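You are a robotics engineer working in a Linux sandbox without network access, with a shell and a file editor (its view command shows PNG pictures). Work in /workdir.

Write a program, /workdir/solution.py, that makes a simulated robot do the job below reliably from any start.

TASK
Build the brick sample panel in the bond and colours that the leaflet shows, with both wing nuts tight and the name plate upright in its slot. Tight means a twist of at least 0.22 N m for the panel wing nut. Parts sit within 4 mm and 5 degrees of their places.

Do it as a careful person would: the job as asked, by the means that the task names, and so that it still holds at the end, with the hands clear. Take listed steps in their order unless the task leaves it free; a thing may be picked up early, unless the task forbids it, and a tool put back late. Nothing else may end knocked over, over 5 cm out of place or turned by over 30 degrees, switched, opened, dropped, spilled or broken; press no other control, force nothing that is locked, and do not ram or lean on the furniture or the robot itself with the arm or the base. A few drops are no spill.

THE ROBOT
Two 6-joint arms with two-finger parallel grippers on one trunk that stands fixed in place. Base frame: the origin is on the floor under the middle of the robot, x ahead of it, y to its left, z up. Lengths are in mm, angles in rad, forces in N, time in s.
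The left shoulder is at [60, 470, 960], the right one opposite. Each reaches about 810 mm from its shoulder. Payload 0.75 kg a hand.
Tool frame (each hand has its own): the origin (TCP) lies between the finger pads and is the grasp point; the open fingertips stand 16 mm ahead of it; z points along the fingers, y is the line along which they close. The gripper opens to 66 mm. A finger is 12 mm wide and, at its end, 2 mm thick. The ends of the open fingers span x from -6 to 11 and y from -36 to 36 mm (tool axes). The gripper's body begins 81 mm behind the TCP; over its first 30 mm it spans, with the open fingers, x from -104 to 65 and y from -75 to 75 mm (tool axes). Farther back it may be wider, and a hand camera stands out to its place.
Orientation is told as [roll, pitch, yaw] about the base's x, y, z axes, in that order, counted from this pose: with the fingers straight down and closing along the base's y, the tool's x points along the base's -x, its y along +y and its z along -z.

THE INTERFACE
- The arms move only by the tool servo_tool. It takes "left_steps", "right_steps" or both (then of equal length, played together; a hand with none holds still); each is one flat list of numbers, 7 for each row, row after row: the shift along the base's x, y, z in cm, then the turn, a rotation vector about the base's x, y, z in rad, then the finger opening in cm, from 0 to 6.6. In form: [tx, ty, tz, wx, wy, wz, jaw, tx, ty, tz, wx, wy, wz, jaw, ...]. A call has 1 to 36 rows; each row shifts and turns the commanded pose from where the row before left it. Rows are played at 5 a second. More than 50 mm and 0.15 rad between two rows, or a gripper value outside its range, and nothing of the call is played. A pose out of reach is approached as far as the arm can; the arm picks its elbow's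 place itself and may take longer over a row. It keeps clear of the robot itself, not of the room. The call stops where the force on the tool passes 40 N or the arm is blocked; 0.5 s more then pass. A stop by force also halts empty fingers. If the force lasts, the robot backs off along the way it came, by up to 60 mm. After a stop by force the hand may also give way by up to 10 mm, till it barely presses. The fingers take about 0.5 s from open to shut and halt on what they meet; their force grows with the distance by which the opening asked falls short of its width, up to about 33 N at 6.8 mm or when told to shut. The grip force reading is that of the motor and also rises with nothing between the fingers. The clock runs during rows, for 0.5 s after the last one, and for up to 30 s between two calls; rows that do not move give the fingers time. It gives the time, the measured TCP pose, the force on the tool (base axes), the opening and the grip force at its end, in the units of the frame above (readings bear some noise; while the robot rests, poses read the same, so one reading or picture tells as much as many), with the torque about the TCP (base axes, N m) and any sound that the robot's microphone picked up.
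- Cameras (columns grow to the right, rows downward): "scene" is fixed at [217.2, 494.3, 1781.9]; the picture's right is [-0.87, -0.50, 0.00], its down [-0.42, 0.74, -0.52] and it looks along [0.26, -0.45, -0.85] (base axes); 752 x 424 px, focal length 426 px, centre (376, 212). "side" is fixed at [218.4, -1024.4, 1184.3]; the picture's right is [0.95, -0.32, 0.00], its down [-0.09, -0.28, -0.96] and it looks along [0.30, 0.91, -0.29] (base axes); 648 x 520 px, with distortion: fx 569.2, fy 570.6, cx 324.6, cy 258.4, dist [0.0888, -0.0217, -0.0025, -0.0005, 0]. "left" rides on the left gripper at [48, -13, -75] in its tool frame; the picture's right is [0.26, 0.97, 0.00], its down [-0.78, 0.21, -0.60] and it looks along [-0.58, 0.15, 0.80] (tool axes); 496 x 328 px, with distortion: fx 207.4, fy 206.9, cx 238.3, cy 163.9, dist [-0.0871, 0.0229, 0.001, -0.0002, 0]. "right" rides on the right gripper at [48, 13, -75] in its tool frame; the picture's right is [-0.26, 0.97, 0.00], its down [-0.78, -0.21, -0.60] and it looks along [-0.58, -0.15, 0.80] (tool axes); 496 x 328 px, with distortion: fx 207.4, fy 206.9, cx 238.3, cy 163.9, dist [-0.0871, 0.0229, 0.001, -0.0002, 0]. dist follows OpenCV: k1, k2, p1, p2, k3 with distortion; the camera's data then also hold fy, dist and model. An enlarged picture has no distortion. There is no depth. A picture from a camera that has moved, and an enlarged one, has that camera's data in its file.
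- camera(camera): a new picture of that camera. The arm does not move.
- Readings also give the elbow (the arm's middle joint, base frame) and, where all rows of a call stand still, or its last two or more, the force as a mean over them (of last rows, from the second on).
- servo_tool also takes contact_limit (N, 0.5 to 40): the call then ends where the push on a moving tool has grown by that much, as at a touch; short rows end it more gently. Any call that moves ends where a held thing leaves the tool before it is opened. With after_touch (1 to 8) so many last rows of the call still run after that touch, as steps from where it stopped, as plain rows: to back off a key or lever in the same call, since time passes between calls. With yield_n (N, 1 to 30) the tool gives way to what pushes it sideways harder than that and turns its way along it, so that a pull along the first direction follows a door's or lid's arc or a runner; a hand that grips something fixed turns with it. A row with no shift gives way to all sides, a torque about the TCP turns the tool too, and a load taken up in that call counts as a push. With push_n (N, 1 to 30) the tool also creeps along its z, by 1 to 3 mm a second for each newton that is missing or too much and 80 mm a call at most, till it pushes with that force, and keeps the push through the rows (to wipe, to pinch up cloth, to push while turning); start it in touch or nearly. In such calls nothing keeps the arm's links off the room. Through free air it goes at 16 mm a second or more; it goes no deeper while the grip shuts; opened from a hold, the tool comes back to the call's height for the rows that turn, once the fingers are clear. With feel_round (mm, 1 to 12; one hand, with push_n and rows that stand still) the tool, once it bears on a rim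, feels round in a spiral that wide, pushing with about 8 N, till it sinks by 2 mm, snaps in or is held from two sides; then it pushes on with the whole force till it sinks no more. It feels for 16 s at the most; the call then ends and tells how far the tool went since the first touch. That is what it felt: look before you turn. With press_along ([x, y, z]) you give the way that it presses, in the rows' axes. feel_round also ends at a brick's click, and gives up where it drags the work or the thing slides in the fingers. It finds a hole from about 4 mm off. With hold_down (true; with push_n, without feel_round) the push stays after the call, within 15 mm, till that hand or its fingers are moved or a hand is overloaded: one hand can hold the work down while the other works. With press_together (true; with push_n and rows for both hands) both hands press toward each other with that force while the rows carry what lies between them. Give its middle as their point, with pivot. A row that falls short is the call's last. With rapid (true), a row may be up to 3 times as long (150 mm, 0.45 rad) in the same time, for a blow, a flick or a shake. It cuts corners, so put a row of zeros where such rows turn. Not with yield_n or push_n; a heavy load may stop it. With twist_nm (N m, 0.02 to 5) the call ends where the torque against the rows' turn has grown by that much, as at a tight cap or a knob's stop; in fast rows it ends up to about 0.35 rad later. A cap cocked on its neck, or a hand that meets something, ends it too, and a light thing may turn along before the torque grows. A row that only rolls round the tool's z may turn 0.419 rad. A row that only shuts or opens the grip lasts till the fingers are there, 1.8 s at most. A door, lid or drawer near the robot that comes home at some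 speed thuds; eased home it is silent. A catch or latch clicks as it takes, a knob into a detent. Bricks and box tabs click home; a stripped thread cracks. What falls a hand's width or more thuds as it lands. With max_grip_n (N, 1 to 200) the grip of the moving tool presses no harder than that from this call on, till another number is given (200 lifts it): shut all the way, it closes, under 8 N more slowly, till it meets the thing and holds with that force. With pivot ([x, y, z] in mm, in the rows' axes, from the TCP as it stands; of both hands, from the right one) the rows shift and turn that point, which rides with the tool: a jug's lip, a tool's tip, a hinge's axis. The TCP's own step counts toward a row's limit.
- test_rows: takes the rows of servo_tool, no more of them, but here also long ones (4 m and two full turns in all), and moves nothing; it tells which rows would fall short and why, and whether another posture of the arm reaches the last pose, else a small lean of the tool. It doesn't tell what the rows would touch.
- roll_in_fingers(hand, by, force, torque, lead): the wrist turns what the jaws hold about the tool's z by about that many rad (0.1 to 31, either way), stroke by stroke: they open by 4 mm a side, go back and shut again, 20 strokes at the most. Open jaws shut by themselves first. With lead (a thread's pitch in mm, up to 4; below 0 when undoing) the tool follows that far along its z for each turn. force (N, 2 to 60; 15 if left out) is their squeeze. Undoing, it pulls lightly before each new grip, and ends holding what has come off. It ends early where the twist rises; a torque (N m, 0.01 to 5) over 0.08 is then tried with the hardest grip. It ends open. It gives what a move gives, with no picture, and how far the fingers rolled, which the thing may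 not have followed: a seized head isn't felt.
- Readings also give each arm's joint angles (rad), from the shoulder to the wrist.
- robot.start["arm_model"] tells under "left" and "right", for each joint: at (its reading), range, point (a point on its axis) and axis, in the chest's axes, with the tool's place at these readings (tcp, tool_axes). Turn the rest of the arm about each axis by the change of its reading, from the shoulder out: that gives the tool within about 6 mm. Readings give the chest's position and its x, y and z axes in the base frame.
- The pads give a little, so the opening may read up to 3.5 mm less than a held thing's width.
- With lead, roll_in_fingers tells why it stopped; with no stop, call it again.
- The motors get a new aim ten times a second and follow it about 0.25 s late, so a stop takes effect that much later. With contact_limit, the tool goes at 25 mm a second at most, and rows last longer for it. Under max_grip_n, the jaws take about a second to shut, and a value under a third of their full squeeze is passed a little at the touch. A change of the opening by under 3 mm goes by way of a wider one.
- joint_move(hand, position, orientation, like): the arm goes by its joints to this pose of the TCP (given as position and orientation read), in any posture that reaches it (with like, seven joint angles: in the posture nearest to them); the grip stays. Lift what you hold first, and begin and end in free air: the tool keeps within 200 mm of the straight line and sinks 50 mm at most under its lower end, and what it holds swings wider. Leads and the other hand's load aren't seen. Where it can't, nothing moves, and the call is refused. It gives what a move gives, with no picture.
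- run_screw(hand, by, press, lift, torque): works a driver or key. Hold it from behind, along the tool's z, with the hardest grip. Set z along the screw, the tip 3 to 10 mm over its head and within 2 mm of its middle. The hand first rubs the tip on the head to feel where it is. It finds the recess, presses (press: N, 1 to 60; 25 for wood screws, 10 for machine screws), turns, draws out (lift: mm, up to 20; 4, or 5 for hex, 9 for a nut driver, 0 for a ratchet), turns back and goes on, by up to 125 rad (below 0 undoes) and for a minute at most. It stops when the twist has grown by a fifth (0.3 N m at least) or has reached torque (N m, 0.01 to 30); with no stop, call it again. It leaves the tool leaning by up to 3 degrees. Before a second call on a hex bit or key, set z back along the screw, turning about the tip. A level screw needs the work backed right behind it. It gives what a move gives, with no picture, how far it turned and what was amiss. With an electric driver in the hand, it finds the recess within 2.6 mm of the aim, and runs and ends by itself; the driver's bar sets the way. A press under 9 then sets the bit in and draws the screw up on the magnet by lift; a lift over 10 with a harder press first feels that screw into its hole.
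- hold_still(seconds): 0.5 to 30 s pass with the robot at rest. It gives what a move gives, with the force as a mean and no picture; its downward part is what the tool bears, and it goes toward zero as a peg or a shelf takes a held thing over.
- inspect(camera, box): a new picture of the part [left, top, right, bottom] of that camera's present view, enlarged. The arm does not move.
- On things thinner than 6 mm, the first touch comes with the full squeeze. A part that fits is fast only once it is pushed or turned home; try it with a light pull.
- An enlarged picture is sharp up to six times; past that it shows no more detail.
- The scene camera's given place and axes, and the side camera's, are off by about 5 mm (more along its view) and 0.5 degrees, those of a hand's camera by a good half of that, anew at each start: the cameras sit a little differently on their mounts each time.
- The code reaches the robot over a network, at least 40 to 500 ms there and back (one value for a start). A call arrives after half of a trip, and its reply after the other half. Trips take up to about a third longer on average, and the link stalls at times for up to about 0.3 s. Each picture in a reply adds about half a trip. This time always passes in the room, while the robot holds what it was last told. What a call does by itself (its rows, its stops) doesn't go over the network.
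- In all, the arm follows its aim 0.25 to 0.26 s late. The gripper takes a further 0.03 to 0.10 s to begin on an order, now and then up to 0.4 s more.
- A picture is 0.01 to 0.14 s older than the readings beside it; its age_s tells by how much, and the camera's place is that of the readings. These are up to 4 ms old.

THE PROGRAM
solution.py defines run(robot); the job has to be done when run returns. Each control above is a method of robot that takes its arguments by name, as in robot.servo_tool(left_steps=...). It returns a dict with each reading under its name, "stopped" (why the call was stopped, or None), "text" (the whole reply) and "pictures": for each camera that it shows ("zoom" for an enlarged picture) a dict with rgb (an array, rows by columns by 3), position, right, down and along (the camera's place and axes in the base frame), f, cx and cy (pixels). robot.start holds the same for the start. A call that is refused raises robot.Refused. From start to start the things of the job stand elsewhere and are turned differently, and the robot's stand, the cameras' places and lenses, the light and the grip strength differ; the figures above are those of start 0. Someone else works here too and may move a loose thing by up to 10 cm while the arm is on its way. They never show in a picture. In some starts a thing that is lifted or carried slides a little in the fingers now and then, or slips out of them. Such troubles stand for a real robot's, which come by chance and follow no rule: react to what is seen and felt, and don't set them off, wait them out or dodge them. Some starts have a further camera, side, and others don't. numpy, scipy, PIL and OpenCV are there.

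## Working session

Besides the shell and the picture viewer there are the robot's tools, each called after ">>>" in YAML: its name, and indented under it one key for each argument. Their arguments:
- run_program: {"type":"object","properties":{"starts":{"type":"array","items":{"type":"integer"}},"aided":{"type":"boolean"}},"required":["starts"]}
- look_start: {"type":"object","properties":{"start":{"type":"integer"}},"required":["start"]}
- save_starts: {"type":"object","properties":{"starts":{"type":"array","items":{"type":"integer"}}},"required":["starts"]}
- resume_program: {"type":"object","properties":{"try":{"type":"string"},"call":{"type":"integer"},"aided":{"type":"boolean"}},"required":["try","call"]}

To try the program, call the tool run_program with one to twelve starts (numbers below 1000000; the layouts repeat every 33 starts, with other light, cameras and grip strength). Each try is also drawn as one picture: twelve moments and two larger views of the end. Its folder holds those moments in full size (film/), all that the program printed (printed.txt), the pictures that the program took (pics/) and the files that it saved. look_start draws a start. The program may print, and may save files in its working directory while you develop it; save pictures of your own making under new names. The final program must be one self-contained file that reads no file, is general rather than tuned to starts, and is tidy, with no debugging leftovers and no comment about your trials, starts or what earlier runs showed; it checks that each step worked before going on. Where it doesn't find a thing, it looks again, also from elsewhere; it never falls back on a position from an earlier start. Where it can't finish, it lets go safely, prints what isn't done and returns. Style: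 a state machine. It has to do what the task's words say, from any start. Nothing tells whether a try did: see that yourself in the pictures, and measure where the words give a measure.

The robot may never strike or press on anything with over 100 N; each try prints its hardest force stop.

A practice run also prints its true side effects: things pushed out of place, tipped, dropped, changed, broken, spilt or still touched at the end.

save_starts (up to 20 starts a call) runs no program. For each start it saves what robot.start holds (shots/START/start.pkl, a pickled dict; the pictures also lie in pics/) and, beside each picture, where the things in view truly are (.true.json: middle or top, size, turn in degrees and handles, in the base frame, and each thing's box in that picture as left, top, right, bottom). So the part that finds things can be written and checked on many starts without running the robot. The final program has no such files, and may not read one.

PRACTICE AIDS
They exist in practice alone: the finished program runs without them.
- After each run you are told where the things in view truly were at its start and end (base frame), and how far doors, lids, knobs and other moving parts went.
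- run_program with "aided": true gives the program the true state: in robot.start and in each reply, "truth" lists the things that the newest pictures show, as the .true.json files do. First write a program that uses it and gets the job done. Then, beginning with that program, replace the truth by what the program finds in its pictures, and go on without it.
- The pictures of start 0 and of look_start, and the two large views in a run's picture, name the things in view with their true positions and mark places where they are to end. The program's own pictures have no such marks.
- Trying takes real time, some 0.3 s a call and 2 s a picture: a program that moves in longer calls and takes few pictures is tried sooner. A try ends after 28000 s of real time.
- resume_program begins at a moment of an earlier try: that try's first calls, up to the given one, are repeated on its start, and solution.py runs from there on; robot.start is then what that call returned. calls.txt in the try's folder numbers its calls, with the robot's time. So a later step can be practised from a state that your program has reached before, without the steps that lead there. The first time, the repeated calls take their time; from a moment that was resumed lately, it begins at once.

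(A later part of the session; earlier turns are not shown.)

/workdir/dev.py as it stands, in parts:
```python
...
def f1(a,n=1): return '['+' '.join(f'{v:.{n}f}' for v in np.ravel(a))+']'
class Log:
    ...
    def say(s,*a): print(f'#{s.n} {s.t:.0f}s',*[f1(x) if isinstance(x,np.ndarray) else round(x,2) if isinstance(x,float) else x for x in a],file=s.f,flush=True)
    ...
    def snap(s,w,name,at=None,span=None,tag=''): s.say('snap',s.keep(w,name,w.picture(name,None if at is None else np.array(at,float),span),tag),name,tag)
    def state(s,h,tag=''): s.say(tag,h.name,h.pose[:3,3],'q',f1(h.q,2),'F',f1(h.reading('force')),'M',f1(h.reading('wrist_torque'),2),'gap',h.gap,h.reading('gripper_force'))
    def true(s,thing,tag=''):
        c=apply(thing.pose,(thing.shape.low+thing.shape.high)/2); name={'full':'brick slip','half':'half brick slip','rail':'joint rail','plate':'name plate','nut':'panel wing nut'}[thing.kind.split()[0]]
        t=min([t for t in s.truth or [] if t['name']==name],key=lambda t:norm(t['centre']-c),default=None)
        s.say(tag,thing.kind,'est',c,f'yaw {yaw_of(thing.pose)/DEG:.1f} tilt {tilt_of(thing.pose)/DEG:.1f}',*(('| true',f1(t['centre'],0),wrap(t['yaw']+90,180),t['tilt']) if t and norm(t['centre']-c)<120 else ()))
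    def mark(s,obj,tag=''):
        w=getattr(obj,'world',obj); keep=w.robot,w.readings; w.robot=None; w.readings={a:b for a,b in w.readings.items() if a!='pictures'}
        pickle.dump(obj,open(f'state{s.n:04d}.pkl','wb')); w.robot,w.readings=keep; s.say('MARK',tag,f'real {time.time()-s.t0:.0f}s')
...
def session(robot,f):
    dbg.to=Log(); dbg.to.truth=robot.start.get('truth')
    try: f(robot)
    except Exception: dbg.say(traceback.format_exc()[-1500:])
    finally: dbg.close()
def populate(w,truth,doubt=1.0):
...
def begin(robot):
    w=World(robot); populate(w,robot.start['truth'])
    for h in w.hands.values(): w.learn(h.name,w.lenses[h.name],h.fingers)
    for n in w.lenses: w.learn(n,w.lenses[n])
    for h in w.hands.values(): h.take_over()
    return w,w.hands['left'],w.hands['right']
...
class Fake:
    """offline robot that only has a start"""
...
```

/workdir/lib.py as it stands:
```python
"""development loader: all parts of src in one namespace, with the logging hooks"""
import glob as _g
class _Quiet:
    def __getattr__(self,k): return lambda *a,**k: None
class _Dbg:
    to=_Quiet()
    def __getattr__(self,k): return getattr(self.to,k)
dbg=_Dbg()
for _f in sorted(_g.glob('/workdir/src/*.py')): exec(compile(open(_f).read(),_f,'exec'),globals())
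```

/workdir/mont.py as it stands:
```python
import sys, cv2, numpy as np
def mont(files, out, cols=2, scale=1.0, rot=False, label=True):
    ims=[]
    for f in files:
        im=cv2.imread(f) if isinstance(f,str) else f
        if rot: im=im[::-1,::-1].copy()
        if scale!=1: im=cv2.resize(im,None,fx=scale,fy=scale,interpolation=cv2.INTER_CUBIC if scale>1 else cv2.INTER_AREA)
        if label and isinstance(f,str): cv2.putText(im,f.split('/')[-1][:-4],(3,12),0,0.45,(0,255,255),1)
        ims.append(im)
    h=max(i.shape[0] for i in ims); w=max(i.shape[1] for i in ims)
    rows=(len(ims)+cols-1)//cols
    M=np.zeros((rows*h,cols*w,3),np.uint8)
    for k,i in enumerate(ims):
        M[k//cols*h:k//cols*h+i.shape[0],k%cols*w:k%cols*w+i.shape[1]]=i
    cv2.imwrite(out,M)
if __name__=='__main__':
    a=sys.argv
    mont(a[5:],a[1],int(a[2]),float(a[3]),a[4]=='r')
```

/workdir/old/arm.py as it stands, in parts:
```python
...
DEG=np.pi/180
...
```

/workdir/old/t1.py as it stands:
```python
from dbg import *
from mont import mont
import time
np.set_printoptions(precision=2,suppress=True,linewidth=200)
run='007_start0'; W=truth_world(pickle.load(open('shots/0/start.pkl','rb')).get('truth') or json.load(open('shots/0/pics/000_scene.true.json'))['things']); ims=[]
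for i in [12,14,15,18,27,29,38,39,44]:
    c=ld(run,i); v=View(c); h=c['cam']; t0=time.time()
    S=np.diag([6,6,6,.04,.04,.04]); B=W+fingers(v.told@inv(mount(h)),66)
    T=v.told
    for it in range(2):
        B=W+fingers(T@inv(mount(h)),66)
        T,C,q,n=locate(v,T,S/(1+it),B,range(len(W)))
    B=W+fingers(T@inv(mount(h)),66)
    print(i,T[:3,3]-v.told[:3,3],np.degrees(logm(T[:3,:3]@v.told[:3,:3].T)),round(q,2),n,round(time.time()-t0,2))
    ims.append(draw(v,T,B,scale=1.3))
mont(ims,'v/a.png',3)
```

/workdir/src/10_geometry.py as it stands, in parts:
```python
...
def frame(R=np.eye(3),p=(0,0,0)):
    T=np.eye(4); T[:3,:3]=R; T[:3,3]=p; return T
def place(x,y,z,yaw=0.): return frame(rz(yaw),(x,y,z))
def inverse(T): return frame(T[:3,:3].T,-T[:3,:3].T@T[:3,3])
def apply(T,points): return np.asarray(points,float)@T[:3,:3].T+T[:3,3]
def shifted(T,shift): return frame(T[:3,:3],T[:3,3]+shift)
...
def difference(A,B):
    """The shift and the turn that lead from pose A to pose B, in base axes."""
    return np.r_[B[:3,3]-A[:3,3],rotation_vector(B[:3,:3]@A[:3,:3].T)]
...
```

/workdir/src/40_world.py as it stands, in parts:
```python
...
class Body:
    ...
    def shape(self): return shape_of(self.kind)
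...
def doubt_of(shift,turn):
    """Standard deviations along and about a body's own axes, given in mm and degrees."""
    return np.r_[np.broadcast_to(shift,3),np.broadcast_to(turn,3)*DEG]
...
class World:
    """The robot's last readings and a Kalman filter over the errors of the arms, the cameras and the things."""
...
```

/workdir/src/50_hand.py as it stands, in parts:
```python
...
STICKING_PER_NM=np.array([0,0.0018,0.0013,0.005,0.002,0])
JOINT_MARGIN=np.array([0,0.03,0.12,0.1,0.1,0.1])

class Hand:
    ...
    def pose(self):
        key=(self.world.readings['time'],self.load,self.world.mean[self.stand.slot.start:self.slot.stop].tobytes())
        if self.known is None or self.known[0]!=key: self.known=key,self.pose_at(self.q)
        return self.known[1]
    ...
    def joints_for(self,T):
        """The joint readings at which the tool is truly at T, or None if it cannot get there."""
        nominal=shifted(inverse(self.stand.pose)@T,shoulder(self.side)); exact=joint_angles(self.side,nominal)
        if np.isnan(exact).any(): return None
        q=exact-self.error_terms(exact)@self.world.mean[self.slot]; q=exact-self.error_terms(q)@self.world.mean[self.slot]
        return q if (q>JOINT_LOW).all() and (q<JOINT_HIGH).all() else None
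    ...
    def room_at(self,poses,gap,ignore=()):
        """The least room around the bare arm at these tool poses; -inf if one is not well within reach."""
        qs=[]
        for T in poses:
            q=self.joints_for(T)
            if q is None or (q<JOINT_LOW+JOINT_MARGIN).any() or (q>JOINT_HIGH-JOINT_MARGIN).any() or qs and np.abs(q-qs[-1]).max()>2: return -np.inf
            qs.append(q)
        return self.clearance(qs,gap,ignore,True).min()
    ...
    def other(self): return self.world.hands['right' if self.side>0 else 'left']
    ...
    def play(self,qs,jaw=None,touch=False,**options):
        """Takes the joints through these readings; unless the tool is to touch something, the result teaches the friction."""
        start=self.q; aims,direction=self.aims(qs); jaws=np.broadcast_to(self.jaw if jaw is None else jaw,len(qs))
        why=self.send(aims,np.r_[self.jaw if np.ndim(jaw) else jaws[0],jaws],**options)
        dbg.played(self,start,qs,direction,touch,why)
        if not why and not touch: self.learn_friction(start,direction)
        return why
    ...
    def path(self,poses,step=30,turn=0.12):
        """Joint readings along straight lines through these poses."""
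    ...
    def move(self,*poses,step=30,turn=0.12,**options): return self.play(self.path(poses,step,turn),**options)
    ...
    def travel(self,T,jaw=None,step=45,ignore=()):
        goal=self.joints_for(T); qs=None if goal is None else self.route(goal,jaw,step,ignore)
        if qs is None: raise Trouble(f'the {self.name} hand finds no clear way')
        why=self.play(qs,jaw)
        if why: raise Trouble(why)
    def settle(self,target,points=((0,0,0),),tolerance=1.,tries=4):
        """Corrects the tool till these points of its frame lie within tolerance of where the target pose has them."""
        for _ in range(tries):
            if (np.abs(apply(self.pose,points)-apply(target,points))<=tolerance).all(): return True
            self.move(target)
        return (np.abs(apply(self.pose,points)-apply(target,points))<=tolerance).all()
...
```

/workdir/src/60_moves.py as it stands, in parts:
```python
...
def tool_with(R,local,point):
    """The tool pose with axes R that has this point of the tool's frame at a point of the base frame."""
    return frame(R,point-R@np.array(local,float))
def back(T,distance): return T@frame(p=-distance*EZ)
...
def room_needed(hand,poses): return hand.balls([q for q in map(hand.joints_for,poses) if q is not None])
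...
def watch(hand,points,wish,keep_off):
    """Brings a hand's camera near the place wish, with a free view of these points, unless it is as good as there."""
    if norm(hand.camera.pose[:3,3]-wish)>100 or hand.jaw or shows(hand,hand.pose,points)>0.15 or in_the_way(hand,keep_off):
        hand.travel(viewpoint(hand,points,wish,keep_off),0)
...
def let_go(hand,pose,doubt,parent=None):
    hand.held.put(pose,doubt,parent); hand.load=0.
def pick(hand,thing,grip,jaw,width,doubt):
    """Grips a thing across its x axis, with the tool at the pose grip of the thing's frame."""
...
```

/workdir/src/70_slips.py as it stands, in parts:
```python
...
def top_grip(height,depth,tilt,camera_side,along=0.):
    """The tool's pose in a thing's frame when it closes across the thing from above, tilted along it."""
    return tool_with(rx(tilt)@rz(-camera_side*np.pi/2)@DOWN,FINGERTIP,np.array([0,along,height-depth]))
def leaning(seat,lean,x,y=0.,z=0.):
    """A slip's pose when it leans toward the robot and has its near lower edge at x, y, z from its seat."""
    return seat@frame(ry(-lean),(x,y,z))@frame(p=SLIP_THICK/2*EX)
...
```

View /workdir/start0/pics/000_scene.png

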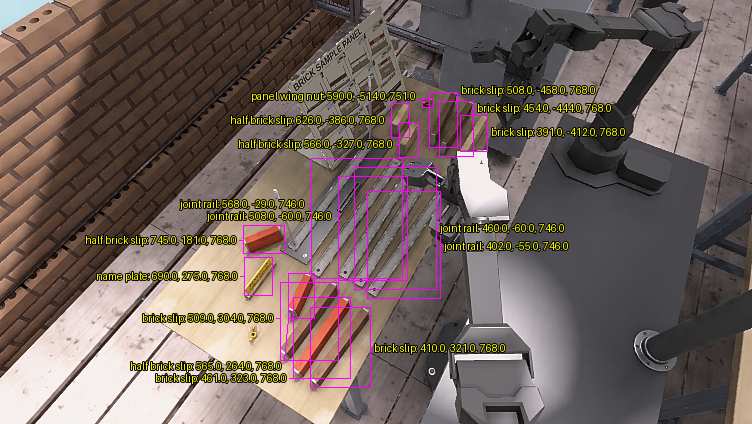

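View /workdir/start0/pics/000_side.png

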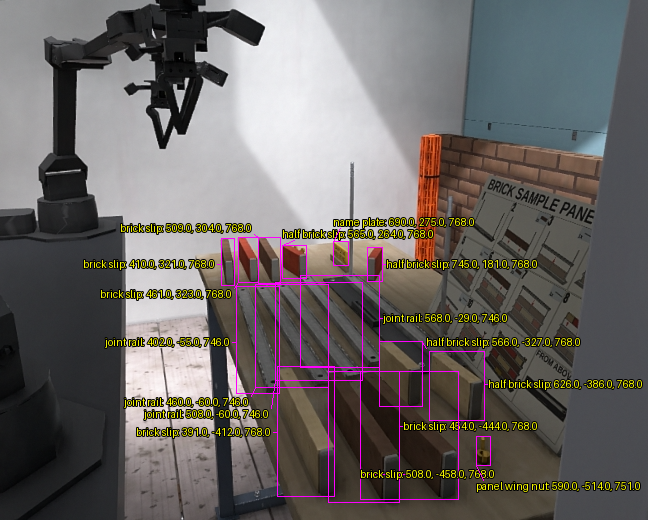

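```bash
cd /workdir; cat lg show.py; ls runs; python3 -c "
import json
for c in ('scene',):
    pass
from dev import *
f=Fake(0)
for t in f.truth: print(t)
print(f.start['arm_model']['left'])
"
```

```text
#!/bin/bash
d=$(ls -d /workdir/runs/* | tail -${2:-1} | head -1); echo $d; grep -vE "${1:-^$}" $d/log.txt | cut -c1-${3:-210}
"""show.py run idx cols scale [flags: e edges, b black, g gain, f flip hand pictures] [out]"""
import sys
from dev import *
from mont import mont
a=sys.argv; fl=a[5] if len(a)>5 else ''
idx=range(len(glob.glob(rundir(a[1])+'/shot*.pkl'))) if a[2]=='all' else eval(a[2]); ims=[]
for i in idx:
    c=load(a[1],i); v=c['view']; im=draw(v,c['eye'],[(shape_of(k),T) for k,T in c['scene']],float(a[4])*(1 if c['cam'] in SIDE else 496/v.size[0]),'e' in fl,min(2.5,130/v.rgb.mean()) if 'g' in fl else 1,'b' in fl)
    if c['cam'] in SIDE and c['eye'][2,1]>0.3: im=im[::-1,::-1].copy()
    cv2.putText(im,f"{i} {c['cam']} {c['tag']}",(3,14),0,0.5,(0,255,255),1); ims.append(im[:int(340*float(a[4]))] if 0 else im)
mont(ims,a[6] if len(a)>6 else 'v/a.png',int(a[3]))
002_start1
003_start0
005_start0
006_start0
006_start2
007_start0
008_start0
009_start2
010_start2
011_start2
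012_start2
013_start2
014_start2
015_start2
016_start0
017_start0
018_start0
019_start0
020_start0
021_start0
022_start0
023_start0
024_start0
{'name': 'brick slip', 'centre': [410.0, 321.0, 768.0], 'size': [203.0, 20.0, 57.0], 'yaw': -96.0, 'tilt': 0, 'foot_top_z': [740.0, 797.0], 'box': [288, 127, 379, 168]}
{'name': 'brick slip', 'centre': [454.0, -444.0, 768.0], 'size': [203.0, 20.0, 57.0], 'yaw': -91.0, 'tilt': 0, 'foot_top_z': [740.0, 797.0], 'box': [-21, 103, 26, 115]}
{'name': 'joint rail', 'centre': [402.0, -55.0, 746.0], 'size': [445.0, 27.0, 13.0], 'yaw': -94.0, 'tilt': 0, 'foot_top_z': [740.0, 753.0], 'box': [50, 79, 266, 143]}
{'name': 'half brick slip', 'centre': [565.0, 264.0, 768.0], 'size': [102.0, 20.0, 57.0], 'yaw': -80.0, 'tilt': 0, 'foot_top_z': [740.0, 797.0], 'box': [267, 186, 307, 207]}
{'name': 'brick slip', 'centre': [391.0, -412.0, 768.0], 'size': [203.0, 20.0, 57.0], 'yaw': -91.0, 'tilt': 0, 'foot_top_z': [740.0, 797.0], 'box': [-21, 75, 43, 103]}
{'name': 'half brick slip', 'centre': [745.0, 181.0, 768.0], 'size': [102.0, 20.0, 57.0], 'yaw': -124.0, 'tilt': 0, 'foot_top_z': [740.0, 797.0], 'box': [229, 221, 258, 253]}
{'name': 'joint rail', 'centre': [460.0, -60.0, 746.0], 'size': [445.0, 27.0, 13.0], 'yaw': -90.0, 'tilt': 0, 'foot_top_z': [740.0, 753.0], 'box': [154, 131, 260, 158]}
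{'name': 'brick slip', 'centre': [509.0, 304.0, 768.0], 'size': [203.0, 20.0, 57.0], 'yaw': -94.0, 'tilt': 0, 'foot_top_z': [740.0, 797.0], 'box': [269, 165, 343, 198]}
{'name': 'brick slip', 'centre': [508.0, -458.0, 768.0], 'size': [203.0, 20.0, 57.0], 'yaw': -85.0, 'tilt': 0, 'foot_top_z': [740.0, 797.0]}
{'name': 'joint rail', 'centre': [508.0, -60.0, 746.0], 'size': [445.0, 27.0, 13.0], 'yaw': -90.0, 'tilt': 0, 'foot_top_z': [740.0, 753.0], 'box': [147, 148, 256, 174]}
{'name': 'half brick slip', 'centre': [566.0, -327.0, 768.0], 'size': [102.0, 20.0, 57.0], 'yaw': -87.0, 'tilt': 0, 'foot_top_z': [740.0, 797.0]}
{'name': 'brick slip', 'centre': [461.0, 323.0, 768.0], 'size': [203.0, 20.0, 57.0], 'yaw': -93.0, 'tilt': 0, 'foot_top_z': [740.0, 797.0], 'box': [282, 150, 300, 172]}
{'name': 'half brick slip', 'centre': [626.0, -386.0, 768.0], 'size': [102.0, 20.0, 57.0], 'yaw': -85.0, 'tilt': 0, 'foot_top_z': [740.0, 797.0], 'box': [5, 183, 56, 192]}
{'name': 'joint rail', 'centre': [568.0, -29.0, 746.0], 'size': [445.0, 27.0, 13.0], 'yaw': -91.0, 'tilt': 0, 'foot_top_z': [740.0, 753.0], 'box': [137, 166, 262, 195]}
{'name': 'name plate', 'centre': [690.0, 275.0, 768.0], 'size': [100.0, 4.0, 46.0], 'yaw': -90.0, 'tilt': 0, 'foot_top_z': [745.0, 791.0], 'box': [262, 223, 297, 237]}
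{'name': 'panel wing nut', 'centre': [590.0, -514.0, 751.0], 'size': [40.0, 16.0, 23.0], 'yaw': -119.0, 'tilt': 0, 'foot_top_z': [740.0, 763.0]}
{'at': [1.06273, 0.34383, 0.0, 1.02416, 0.00052, 1.78896, 1.05732], 'range': [[-3.05433, 3.05433], [-1.81514, 1.22173], [0.0, 0.0], [0.03491, 3.10669], [-3.05433, 3.05433], [-1.8326, 2.19911], [-3.05433, 3.05433]], 'point': [[60.0, 470.0, -48.1], [60.0, 470.0, 0.0], [60.0, 470.0, 0.0], [136.5, 332.7, 262.4], [231.8, 161.5, 302.6], [279.4, 75.9, 322.8], [278.6, 77.3, 218.0]], 'axis': [[0.0, 0.0, -1.0], [0.8737, 0.4865, 0.0], [0.0, 0.0, 0.0], [0.8737, 0.4865, 0.0], [-0.4765, 0.8558, -0.2013], [0.8737, 0.4864, -0.0006], [0.008, -0.0133, 0.9999]], 'slides': [False, False, False, False, False, False, False], 'tcp': [277.9, 78.6, 123.0], 'tool_axes': [[-1.0, 0.0046, 0.0073], [0.0047, 0.9999, 0.0132], [-0.0072, 0.0133, -0.9999]]}
```

```bash
cd /workdir; ./lg "TEXT" 1 170 | head -40; ./lg "TEXT" 2 170 | head -30; cat t1.py
```

```text
/workdir/runs/024_start0
#27 40s 28 --> tilt 50 piv -4.6 z 0.0 gap 28.2 tip [-10.8 1.3 36.7]
#32 45s       again tilt 42 piv -5.4 z -0.9 gap 19.7 tip [-8.3 1.6 34.9]
#34 49s ramp --> tilt 46 piv -5.4 z 0.0 gap 26.1 tip [-10.4 4.3 36.5]
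#39 54s       again tilt 42 piv -4.4 z -0.9 gap 19.6 tip [-9.6 4.2 34.6]
#41 55s 26 --> tilt 46 piv -3.4 z 0.0 gap 26.2 tip [-10.6 4.6 35.4]
#46 60s       again tilt 42 piv -5.4 z -0.9 gap 19.9 tip [-9.6 5.7 34.7]
#48 61s 34 --> tilt 50 piv -5.6 z -1.0 gap 34.3 tip [-11.6 5.7 35.1]
#53 66s       again tilt 42 piv -5.4 z -0.9 gap 19.8 tip [-9.3 6.1 34.1]
#55 67s soft tilt 42 piv -5.4 z -0.9 gap 20.0 tip [-9.6 6.2 34.1]
#57 68s soft26 --> tilt 50 piv -1.6 z -1.0 gap 26.4 tip [-10.4 7.4 37.8]
#62 73s       again tilt 42 piv -2.4 z -0.9 gap 19.7 tip [-8.5 8.3 36.4]
#64 75s 20 --> tilt 44 piv -1.4 z -0.4 gap 20.7 tip [-9.1 8.7 37.5]
#69 79s       again tilt 42 piv -4.4 z -0.9 gap 19.5 tip [-9.1 9.5 35.3]
#71 80s 23.5 --> tilt 48 piv -1.5 z -0.5 gap 23.9 tip [-10.0 10.2 37.9]
#76 85s       again tilt 43 piv -3.9 z -0.7 gap 19.7 tip [-8.8 11.0 35.9]
/workdir/runs/023_start0
#19 34s look 0 left q0.45 n193 x2.0 hand[-1.1 -0.1 -1.5][-0.1 0.4 0.2] full brown[-1.2 0.3 0.6][0.8 0.1 0.3] m0.50
#20 34s look 1 right q0.56 n208 x2.5 hand[-1.5 1.6 0.1][0.3 0.2 0.1] full brown[-1.6 2.3 0.0][0.0 0.1 -0.1] m0.67
#21 38s ---- B 25 40
#22 38s look 2 left q0.43 n218 x1.8 hand[-0.5 -0.0 -1.0][0.0 0.1 -0.0] full brown[0.1 -0.1 -0.1][-0.1 -0.1 0.1] m0.55
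#23 38s landed tilt 41 piv -7.8 z -0.1 tip [-9.7 0.2 31.8]
#26 40s open tilt 50 piv -0.6 z -1.0 tip [-10.6 2.2 38.0]
#28 42s p1 tilt 35 piv -2.8 z -0.1 tip [-10.4 -0.0 52.3]
#30 44s END tilt 14 piv -2.8 z -0.1 tip [-9.8 0.6 51.0]
#32 46s look 3 right q0.52 n357 x2.5 hand[-1.3 -0.0 -1.3][-0.0 0.5 -0.1]
#37 52s look 4 left q0.42 n195 x1.0 hand[-0.1 -0.3 0.0][0.0 -0.1 -0.1] full brown[0.3 -0.1 0.2][0.4 -0.0 0.0] m0.43
#38 52s look 5 right q0.54 n170 x1.3 hand[0.6 -0.1 0.6][-0.1 -0.1 0.0] full brown[0.8 -0.2 0.3][-0.1 -0.4 0.3] m0.72
#39 54s ---- A 16 40
#40 54s look 6 left q0.42 n238 x0.7 hand[-0.0 -0.0 -0.1][-0.0 -0.0 -0.0] full brown[0.1 -0.4 -0.3][0.0 -0.0 -0.0] m0.53
#41 54s landed tilt 41 piv -10.8 z 1.9 tip [-7.5 1.7 42.3]
#44 57s open tilt 47 piv -5.0 z -0.8 tip [-9.9 2.4 47.4]
#46 59s p1 tilt 30 piv -5.4 z -0.7 tip [-9.3 1.5 55.0]
#48 61s END tilt 11 piv -5.4 z 0.1 tip [-9.2 2.9 50.2]
#50 63s look 7 right q0.33 n338 x3.3 hand[-1.4 -0.1 -1.1][-0.2 0.3 0.1]
#55 68s look 8 left q0.30 n198 x1.7 hand[0.7 0.4 0.7][-0.1 -0.0 0.1] full brown[-0.2 -0.3 -0.8][1.2 -0.1 0.8] m0.18
#56 68s look 9 right q0.16 n163 x2.0 hand[0.0 0.0 0.0][0.0 0.0 0.0] full brown[0.0 0.0 0.0][0.0 0.0 0.0]
#57 72s ---- C 27 33
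#58 72s look 10 left q0.31 n215 x1.3 hand[0.0 -0.0 -0.2][-0.0 0.0 0.0] full brown[-0.2 0.1 -0.3][-0.2 -0.0 -0.1] m0.12
#59 72s landed tilt 91 piv 1.7 z 3.5 tip [29.0 0.1 19.2]
#62 74s open tilt 91 piv 1.7 z 3.5 tip [24.2 1.2 28.2]
#64 76s up tilt 91 piv 1.7 z 3.5 tip [26.5 -2.7 33.1]
#66 78s p1 tilt 91 piv 1.7 z 3.5 tip [36.8 -1.4 32.5]
#68 80s END tilt 91 piv 1.7 z 3.5 tip [37.6 -0.8 15.0]
from dev import *
from mont import mont
ims=[]
for n in (0,2,5,10):
    r=Fake(n); w=World(r); populate(w,r.truth); t=time.time(); out=[]
    for h in w.hands.values(): out.append(w.learn(h.name,w.lenses[h.name],h.fingers))
    for c in w.lenses: out.append(w.learn(c,w.lenses[c]))
    print(n,np.array(out),time.time()-t,[f1(w.mean[h.camera.slot][:3]) for h in w.hands.values()])
    if n in(2,10): ims+=[draw(w.lenses[c],w.cameras[c].pose,w.scene(),1.3 if c in SIDE else 0.9,black=True) for c in ('left','right','scene')]
h=w.hands['left']; t=time.time(); qs=h.route(h.joints_for(frame(DOWN,[400,350,850]))); print(len(qs),time.time()-t,h.clearance(qs))
mont(ims,'v/a.png',3)
```

```bash
cd /workdir; cat > t3.py <<'E'
from dev import *
import lib
lib.JOINT_MARGIN[2]=0.08
for n in (0,2):
    r=Fake(n); w=World(r); populate(w,r.truth); h=w.hands['right']; print('base',w.base.pose[:3,3])
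    w.things=[t for t in w.things if t.kind in('base','surroundings')]
    for hn in ('right','left'):
      h=w.hands[hn]
      for course in range(4):
        out=[]
        for name,y in (('side',103),('mid',0),('half',154)):
            if (name=='side')!=(course%2==0) and not(name=='side'): continue
            seat=w.base.pose@place(0,y*h.side,14+63*course); best=[]
            for along in (0,20):
              b=None
              for lean in np.arange(0,50,2):
                for tilt,cs in itertools.product((0,10,20,30,40,50),(1,-1)):
                    grip=top_grip(57,15,-h.side*tilt*DEG,-h.side*cs,along*h.side)
                    if h.room_at([leaning(seat,lean*DEG,-10,0,z)@grip for z in (0,15)],26)>5: b=(int(lean),tilt,cs); break
                if b: break
              best.append(b)
            out.append(f'{name} {best}')
        print(hn,course,*out)
E
time python3 t3.py
```

```text
base [670. -60. 740.]
right 0 side [(16, 20, 1), (14, 20, 1)]
right 1 side [(16, 30, 1), (16, 20, 1)] mid [(24, 40, 1), (20, 50, 1)] half [(16, 10, 1), (20, 0, -1)]
right 2 side [(18, 30, 1), (18, 30, -1)]
right 3 side [(20, 50, 1), (18, 50, 1)] mid [(30, 50, 1), (28, 50, 1)] half [(20, 30, 1), (24, 10, 1)]
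left 0 side [(28, 40, 1), (28, 30, -1)]
left 1 side [(28, 40, 1), (28, 30, -1)] mid [None, (44, 40, 1)] half [(30, 10, 1), (32, 10, 1)]
left 2 side [(30, 40, 1), (30, 30, 1)]
left 3 side [(34, 50, 1), (30, 50, 1)] mid [None, None] half [(28, 40, 1), (32, 20, 1)]
base [620. -10. 740.]
right 0 side [(10, 20, -1), (12, 10, -1)]
right 1 side [(14, 20, -1), (14, 10, 1)] mid [(16, 50, 1), (12, 50, -1)] half [(14, 10, 1), (14, 0, -1)]
right 2 side [(16, 20, 1), (14, 20, 1)]
right 3 side [(8, 50, 1), (6, 50, 1)] mid [(24, 50, 1), (20, 50, 1)] half [(8, 40, 1), (2, 50, 1)]
left 0 side [(14, 20, -1), (14, 10, 1)]
left 1 side [(16, 20, 1), (14, 20, 1)] mid [(20, 50, 1), (16, 50, -1)] half [(14, 10, 1), (16, 0, -1)]
left 2 side [(16, 30, 1), (16, 20, 1)]
left 3 side [(12, 50, 1), (8, 50, 1)] mid [(28, 50, 1), (24, 50, 1)] half [(10, 40, 1), (20, 10, 1)]
real	0m8.636s
user	0m8.483s
sys	0m0.165s
```

```bash
cd /workdir; cp src/70_slips.py old/70_slips_v1.py; sed -i 's/JOINT_MARGIN=np.array(\[0,0.03,0.12,/JOINT_MARGIN=np.array([0,0.03,0.09,/' src/50_hand.py
cat > src/70_slips.py <<'E'
# Laying a slip. The panel is too far away to set one down upright: it lands leaning, with its near lower edge
# against the near lip, and the near finger then stands it up.
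SLIP_DEPTH,SLIP_JAW,RAISING_JAW,HOVER=15.,34.,28.,66.
def top_grip(height,depth,tilt,camera_side,along=0.):
    """The tool's pose in a thing's frame when it closes across the thing from above, tilted along it."""
    return tool_with(rx(tilt)@rz(-camera_side*np.pi/2)@DOWN,FINGERTIP,np.array([0,along,height-depth]))
def leaning(seat,lean,x,y=0.,z=0.):
    """A slip's pose when it leans toward the robot and has its near lower edge at x, y, z from its seat."""
    return seat@frame(ry(-lean),(x,y,z))@frame(p=SLIP_THICK/2*EX)
def raising(seat,grip,lean,more):
    """Tool poses and openings with which the near fingertip stands a leaning slip up, while the tool leans more."""
    corner=np.array([TIP_X0 if grip[2,0]>0 else TIP_X1,0,TIP_Z]); _,y,z=apply(grip,corner); poses=[]
    parts=np.array([0,0.1,0.25,0.45,0.65,0.85,1]); jaws=np.interp(parts,[0,0.45],[SLIP_THICK+1,RAISING_JAW])
    for part,jaw in zip(parts,jaws):
        R=(leaning(seat,lean+more*part,0)@grip)[:3,:3]; height=z+(SLIP_HEIGHT-12-z)*part
        point=apply(leaning(seat,lean*(1-part)+2*DEG*part,-10.5),[-SLIP_THICK/2,y,height])
        poses.append(tool_with(R,corner-np.sign(grip[0,1])*jaw/2*EY,point))
    return poses,jaws
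def way_to_lay(hand,seat,grip):
    """The least lean at which a slip in this grip can be landed, the lean for coming in, and the tool's further lean."""
    def clear(lean,heights): return hand.room_at([leaning(seat,lean,-9,0,z)@grip for z in heights],SLIP_THICK+4)>5
    def stands(lean,more):
        steps,_=raising(seat,grip,lean,more)
        return hand.room_at([steps[3],steps[-1],back(steps[-1],35)],SLIP_JAW)>4
    for lean in np.arange(12,47,2)*DEG:
        if clear(lean,(0,20)):
            high=next((lean+extra for extra in np.arange(0,25,3)*DEG if clear(lean+extra,[HOVER]) and clear(lean+extra/2,[HOVER*0.65])),None)
            more=next((more for more in np.arange(0,17,4)*DEG if stands(lean,more)),None)
            if high is not None and more is not None: return lean,high,more
    return None
def grips_to_lay(hand,seat):
    """Grips in which a slip can be laid on its seat, the best first."""
    rated=[]
    for tilt,camera_side in itertools.product(np.arange(0,51,10)*DEG,(1,-1)):
        grip=top_grip(SLIP_HEIGHT,SLIP_DEPTH,-hand.side*tilt,-hand.side*camera_side); way=way_to_lay(hand,seat,grip)
        if way: rated.append((np.dot(way,[1,0.2,0.2])+0.12*tilt-2*DEG*camera_side,len(rated),grip))
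    return [grip for _,_,grip in sorted(rated)]
def lay(hand,seat,toward,aside):
    """Lays the held slip: it comes down aside by so much from its seat and then slides along toward +y or -y."""
    world,slip=hand.world,hand.held
    def grip(): return inverse(slip.local)
    def at(x,y,z): return leaning(seat(),np.interp(z,[20,HOVER],[lean,high]),x,toward*y,z)@grip()
    def look():
        world.look(hand.other.name,middle,1.2*FULL); world.look(hand.name)
    def edge(tag): dbg.true(slip,tag); dbg.say('edge',apply(inverse(seat())@slip.pose,[[-10,slip.shape.low[1],0],[-10,slip.shape.high[1],0]]))
    lean,high,more=way_to_lay(hand,seat(),grip()); dbg.say('lean',lean/DEG,high/DEG,more/DEG)
    middle=apply(seat(),[-15,0,40])
    watch(hand.other,middle+[[0,y,z] for y in (slip.shape.low[1],0,slip.shape.high[1]) for z in (0,60)],middle+[-190,-170*hand.side,150],room_needed(hand,[at(-6,0,z) for z in (0,72,140)]))
    hand.travel(at(-8,-aside,HOVER+4)); look(); edge('hover')
    hand.settle(at(-8,-aside,HOVER),tolerance=1.2,tries=2)
    hand.move(at(-8,-aside,20),at(-8,-aside,9),step=15,touch=True); look(); edge('low'); dbg.state(hand)
    why=hand.move(at(-8,1,5),at(-8,2,0),at(-9,2,-3),at(-12,2,-4),step=4,touch=True); dbg.state(hand,why)
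    look(); edge('landed')
    steps,jaws=raising(seat(),grip(),lean,more); let_go(hand,seat(),doubt_of((2,1.5,1),(0.3,6,0.4)),world.base)
    hand.play([hand.joints_for(T) for T in steps],jaws,touch=True); dbg.say('miss',difference(steps[-1],hand.pose)[:3]); dbg.snap(world,hand.other.name,middle,FULL); dbg.true(slip,'raised')
    hand.move(back(hand.pose,35),step=15,jaw=SLIP_JAW); look(); dbg.true(slip,'stood'); dbg.say('rel',difference(seat(),slip.pose)*[1,1,1,57,57,57],slip.match)
E
cat > solution.py <<'E'
import sys; sys.path.insert(0,'/workdir')
from dev import *
def run(robot): session(robot,test)
def test(robot):
    w,L,R=begin(robot)
    for h,aside in ((L,4),(R,0)):
        y=h.side*(ROD_Y-4-FULL/2); seat=lambda:w.base.pose@place(0,y,CHANNEL_FLOOR)
        slip=max([t for t in w.things if t.kind=='full brown' and t.parent is None and t.pose[1,3]*h.side>0],key=lambda t:t.pose[0,3])
        grip=[g for g in grips_to_lay(h,seat()) if h.room_at([slip.pose@g,back(slip.pose@g,75)],SLIP_JAW,[slip])>2][0]; dbg.say('grip z',grip[:3,2],grip[:3,0])
        pick(h,slip,grip,SLIP_JAW,SLIP_THICK,doubt_of((0.3,1,1),(1,0.7,0.7)))
        h.move(shifted(h.pose,75*EZ),step=20); dbg.mark(w,'lifted')
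        lay(h,seat,h.side,aside); dbg.mark(w,'laid')
E
cat > t3.py <<'E'
from dev import *
for n in (0,2):
    r=Fake(n); w=World(r); populate(w,r.truth); print('base',w.base.pose[:3,3])
    w.things=[t for t in w.things if t.kind in('base','surroundings')]
    for hn in ('right','left'):
      h=w.hands[hn]
      for course in range(4):
        out=[]
        for name,y in (('side',103),) if course%2==0 else (('mid',0),('half',154)):
            seat=w.base.pose@place(0,y*h.side,14+63*course); g=grips_to_lay(h,seat)[:1]
            out.append(f'{name} '+(f'{f1(np.array(way_to_lay(h,seat,g[0]))/DEG,0)} tilt {np.arccos(-g[0][2,2])/DEG:.0f} cam {g[0][1,0]*h.side:.1f}' if g else 'none'))
        print(hn,course,*out)
E
time python3 t3.py
```

```text
base [670. -60. 740.]
right 0 side [16 19 8] tilt 20 cam -0.9
right 1 mid [26 29 4] tilt 40 cam -0.8 half [20 23 4] tilt 0 cam -1.0
right 2 side [20 23 4] tilt 30 cam -0.9
right 3 mid [32 38 8] tilt 50 cam -0.6 half [20 26 4] tilt 30 cam -0.9
left 0 side [30 30 8] tilt 30 cam -0.9
left 1 mid none half [32 35 8] tilt 10 cam -1.0
left 2 side [32 35 8] tilt 40 cam -0.8
left 3 mid none half [30 36 4] tilt 40 cam -0.8
base [620. -10. 740.]
right 0 side [14 17 4] tilt 10 cam -1.0
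right 1 mid [20 23 4] tilt 40 cam -0.8 half [16 19 4] tilt 0 cam -1.0
right 2 side [16 22 8] tilt 20 cam -0.9
right 3 mid [24 30 12] tilt 50 cam -0.6 half [12 15 0] tilt 40 cam -0.8
left 0 side [16 16 8] tilt 20 cam -0.9
left 1 mid [20 23 16] tilt 50 cam -0.6 half [18 21 4] tilt 0 cam -1.0
left 2 side [16 19 8] tilt 30 cam -0.9
left 3 mid [28 34 8] tilt 50 cam -0.6 half [12 18 0] tilt 40 cam -0.8
real	0m16.661s
user	0m16.436s
sys	0m0.280s
```

>>> run_program:
  starts: [0]
  aided: true

```text
start 0: the program ran to its end; ended at 70 s after 51 calls; force stops 0; side effects: none; picture: runs/025_start0/film.png
truly, at the start (base frame, mm): brick slip middle [410.0, 321.0, 768.0], turned -96.0 degrees; brick slip middle [454.0, -444.0, 768.0], turned -91.0 degrees; joint rail middle [402.0, -55.0, 746.0], turned -94.0 degrees; half brick slip middle [565.0, 264.0, 768.0], turned -80.0 degrees; brick slip middle [391.0, -412.0, 768.0], turned -91.0 degrees; half brick slip middle [745.0, 181.0, 768.0], turned -124.0 degrees; joint rail middle [460.0, -60.0, 746.0], turned -90.0 degrees; brick slip middle [509.0, 304.0, 768.0], turned -94.0 degrees; brick slip middle [508.0, -458.0, 768.0], turned -85.0 degrees; joint rail middle [508.0, -60.0, 746.0], turned -90.0 degrees; half brick slip middle [566.0, -327.0, 768.0], turned -87.0 degrees; brick slip middle [461.0, 323.0, 768.0], turned -93.0 degrees; half brick slip middle [626.0, -386.0, 768.0], turned -85.0 degrees; joint rail middle [568.0, -29.0, 746.0], turned -91.0 degrees; name plate middle [690.0, 275.0, 768.0], turned -90.0 degrees; panel wing nut middle [590.0, -514.0, 751.0], turned -119.0 degrees
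truly, at the end (base frame, mm): brick slip middle [410.0, 321.0, 768.0], turned -96.0 degrees; brick slip middle [454.0, -444.0, 768.0], turned -91.0 degrees; joint rail middle [402.0, -55.0, 746.0], turned -94.0 degrees; half brick slip middle [565.0, 264.0, 768.0], turned -80.0 degrees; brick slip middle [391.0, -412.0, 768.0], turned -91.0 degrees; half brick slip middle [745.0, 181.0, 768.0], turned -124.0 degrees; joint rail middle [460.0, -60.0, 746.0], turned -90.0 degrees; brick slip middle [671.0, 43.0, 782.0], turned -90.0 degrees; brick slip middle [670.0, -163.0, 782.0], turned -90.0 degrees; joint rail middle [508.0, -60.0, 746.0], turned -90.0 degrees; half brick slip middle [566.0, -327.0, 768.0], turned -87.0 degrees; brick slip middle [461.0, 323.0, 768.0], turned -93.0 degrees; half brick slip middle [626.0, -386.0, 768.0], turned -85.0 degrees; joint rail middle [568.0, -29.0, 746.0], turned -91.0 degrees; name plate middle [690.0, 275.0, 768.0], turned -90.0 degrees; panel wing nut middle [590.0, -514.0, 751.0], turned -119.0 degrees
```

>>> run_program:
  starts: [2]
  aided: true

```text
start 2: the program ran to its end; ended at 4 s after 2 calls; force stops 0; side effects: none; picture: runs/026_start2/film.png
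truly, at the start (base frame, mm): brick slip middle [352.0, 398.0, 768.0], turned -87.0 degrees; brick slip middle [416.0, -374.0, 768.0], turned -92.0 degrees; joint rail middle [338.0, 28.0, 746.0], turned -91.0 degrees; half brick slip middle [525.0, 315.0, 768.0], turned -90.0 degrees; brick slip middle [338.0, -399.0, 768.0], turned -90.0 degrees; half brick slip middle [686.0, 216.0, 768.0], turned -94.0 degrees; joint rail middle [419.0, -7.0, 746.0], turned -91.0 degrees; brick slip middle [481.0, 333.0, 768.0], turned -91.0 degrees; brick slip middle [477.0, -387.0, 768.0], turned -93.0 degrees; joint rail middle [464.0, -10.0, 746.0], turned -90.0 degrees; half brick slip middle [538.0, -305.0, 768.0], turned -96.0 degrees; brick slip middle [443.0, 384.0, 768.0], turned -91.0 degrees; half brick slip middle [600.0, -342.0, 768.0], turned -78.0 degrees; joint rail middle [536.0, 22.0, 746.0], turned -88.0 degrees; name plate middle [640.0, 325.0, 768.0], turned -90.0 degrees; panel wing nut middle [608.0, -483.0, 751.0], turned -102.0 degrees
truly, at the end (base frame, mm): brick slip middle [352.0, 398.0, 768.0], turned -87.0 degrees; brick slip middle [416.0, -374.0, 768.0], turned -92.0 degrees; joint rail middle [338.0, 28.0, 746.0], turned -91.0 degrees; half brick slip middle [525.0, 315.0, 768.0], turned -90.0 degrees; brick slip middle [338.0, -399.0, 768.0], turned -90.0 degrees; half brick slip middle [686.0, 216.0, 768.0], turned -94.0 degrees; joint rail middle [419.0, -7.0, 746.0], turned -91.0 degrees; brick slip middle [481.0, 333.0, 768.0], turned -91.0 degrees; brick slip middle [477.0, -387.0, 768.0], turned -93.0 degrees; joint rail middle [464.0, -10.0, 746.0], turned -90.0 degrees; half brick slip middle [538.0, -305.0, 768.0], turned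 -96.0 degrees; brick slip middle [443.0, 384.0, 768.0], turned -91.0 degrees; half brick slip middle [600.0, -342.0, 768.0], turned -78.0 degrees; joint rail middle [536.0, 22.0, 746.0], turned -88.0 degrees; name plate middle [640.0, 325.0, 768.0], turned -90.0 degrees; panel wing nut middle [608.0, -483.0, 751.0], turned -102.0 degrees
```

```bash
cd /workdir; ./lg "TEXT|look" 2 170;  ./lg "TEXT|look" 1 170; ls -l --time-style=full-iso runs/02[56]*/shot000.pkl runs/02[56]*/rec.pkl
```

```text
/workdir/runs/025_start0
#2 3s grip z [0.0 -0.5 -0.9] [-0.0 -0.9 0.5]
#4 8s seen full brown est [509.5 303.8 768.5] yaw -3.7 tilt 0.0 | true [509 304 768] -4.0 0
#6 10s above left [510.7 330.6 823.0] q [0.11 0.59 1.62 0.58 1.00 1.32] F [0.6 0.7 1.5] M [-0.01 0.10 -0.06] gap 34.1 0.0
#7 12s miss [-0.6 1.3 0.5]
#8 13s shut left [509.7 315.9 793.6] q [0.14 0.65 1.63 0.61 0.93 1.30] F [3.8 1.0 6.4] M [0.02 0.21 -0.16] gap 19.8 33.1
#9 14s MARK lifted real 21s
#9 14s lean 30.0 30.0 8.0
#13 22s hover full brown est [658.5 41.3 859.6] yaw 0.2 tilt 30.4 | true [659 42 859] 0.0 31
#13 22s edge [-5.1 -103.4 77.0 -6.1 99.6 74.8]
#18 26s low full brown est [657.5 38.9 794.2] yaw 0.4 tilt 30.3 | true [658 39 793] 0.0 31
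#18 26s edge [-6.0 -105.6 10.8 -7.3 97.4 10.1]
#18 26s  left [644.7 50.8 815.8] q [0.59 1.15 0.65 0.25 0.65 1.93] F [-0.1 -1.3 -2.4] M [0.16 0.15 -0.03] gap 19.8 32.5
#19 29s None left [641.7 53.8 804.8] q [0.58 1.13 0.72 0.28 0.59 1.88] F [15.0 -10.3 -8.0] M [-0.12 0.09 -0.11] gap 19.8 33.9
#21 29s landed full brown est [655.1 42.3 783.5] yaw 0.2 tilt 30.4 | true [655 43 783] 0.0 31
#21 29s edge [-8.6 -102.3 0.5 -9.4 100.7 -1.1]
#22 32s miss [-0.4 -0.3 1.2]
#23 32s snap 14 right 
#23 32s raised full brown est [669.8 42.9 782.6] yaw -0.0 tilt 0.0 | true [671 43 782] 0.0 0
#26 34s stood full brown est [670.7 42.9 782.5] yaw 0.1 tilt 0.1 | true [671 43 782] 0.0 0
#26 34s rel [0.7 -0.1 -0.2 -0.1 0.1 0.1] 0.65
#26 34s MARK laid real 67s
#26 34s grip z [0.0 0.3 -0.9] [-0.0 0.9 0.3]
#28 40s seen full brown est [507.9 -458.1 768.5] yaw 5.1 tilt 0.0 | true [508 -458 768] 5.0 0
#32 44s above right [509.0 -478.6 826.8] q [-0.16 0.58 1.57 0.37 1.13 1.08] F [-5.8 0.3 1.0] M [-0.06 -0.12 -0.02] gap 34.0 0.0
#33 46s miss [1.1 0.1 0.7]
#34 47s shut right [509.3 -467.0 795.4] q [-0.14 0.63 1.60 0.39 1.05 1.07] F [1.3 -1.6 7.4] M [0.08 0.12 0.05] gap 19.8 32.8
#35 49s MARK lifted real 89s
#35 49s lean 16.0 19.0 8.0
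#39 59s hover full brown est [660.2 -161.7 858.6] yaw 0.0 tilt 18.8 | true [660 -162 859] 0.0 19
#39 59s edge [-9.8 -99.8 73.3 -10.1 103.2 75.4]
#43 63s low full brown est [662.1 -162.4 789.2] yaw -0.1 tilt 15.8 | true [662 -163 789] 0.0 16
#43 63s edge [-9.7 -100.8 5.2 -9.5 102.2 5.1]
#43 63s  right [655.0 -170.5 814.7] q [0.41 1.12 0.59 0.23 1.07 1.80] F [-4.6 -2.2 -2.8] M [-0.05 0.01 -0.01] gap 19.8 32.8
#44 65s None right [653.4 -170.6 807.3] q [0.41 1.10 0.65 0.24 1.01 1.77] F [12.9 5.5 -5.2] M [-0.14 0.11 0.04] gap 19.8 33.1
#46 65s landed full brown est [661.6 -162.2 784.0] yaw 0.3 tilt 16.6 | true [662 -163 784] 0.0 17
#46 65s edge [-9.1 -100.5 -0.5 -10.4 102.5 0.4]
#47 68s miss [0.6 0.4 -2.9]
#48 68s snap 25 left 
#48 68s raised full brown est [669.8 -163.0 782.4] yaw -0.0 tilt 0.1 | true [670 -163 782] 0.0 0
#51 70s stood full brown est [669.9 -162.2 782.9] yaw 0.1 tilt 0.6 | true [670 -163 782] 0.0 0
#51 70s rel [0.4 0.8 0.5 -0.0 -0.6 0.1] 0.54
#51 70s MARK laid real 137s
/workdir/runs/026_start2
#2 4s Traceback (most recent call last):
  File "/workdir/dev.py", line 40, in session
    try: f(robot)
         ~^^^^^^^
  File "solution.py", line 9, in test
    grip=[g for g in grips_to_lay(h,seat()) if h.room_at([slip.pose@g,back(slip.pose@g,75)],SLIP_JAW,[slip])>2][0]; dbg.say('grip z',grip[:3,2],grip[:3,0])
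         ~~~~~~~~~~~~~~~~~~~~~~~~~~~~~~~~~~~~~~~~~~~~~~~~~~~~~~~~~~~~~~~~~~~~~~~~~~~~~~~~~~~~~~~~~~~~~~~~~~~~~~^^^
IndexError: list index out of range

-rw-r--r-- 1 agent agent  18204 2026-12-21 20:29:04.046094889 +0000 runs/025_start0/rec.pkl
-rw-r--r-- 1 agent agent 497325 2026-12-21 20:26:46.765746631 +0000 runs/025_start0/shot000.pkl
-rw-r--r-- 1 agent agent      5 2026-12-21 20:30:14.800013782 +0000 runs/026_start2/rec.pkl
-rw-r--r-- 1 agent agent 497325 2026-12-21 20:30:08.120343756 +0000 runs/026_start2/shot000.pkl
```

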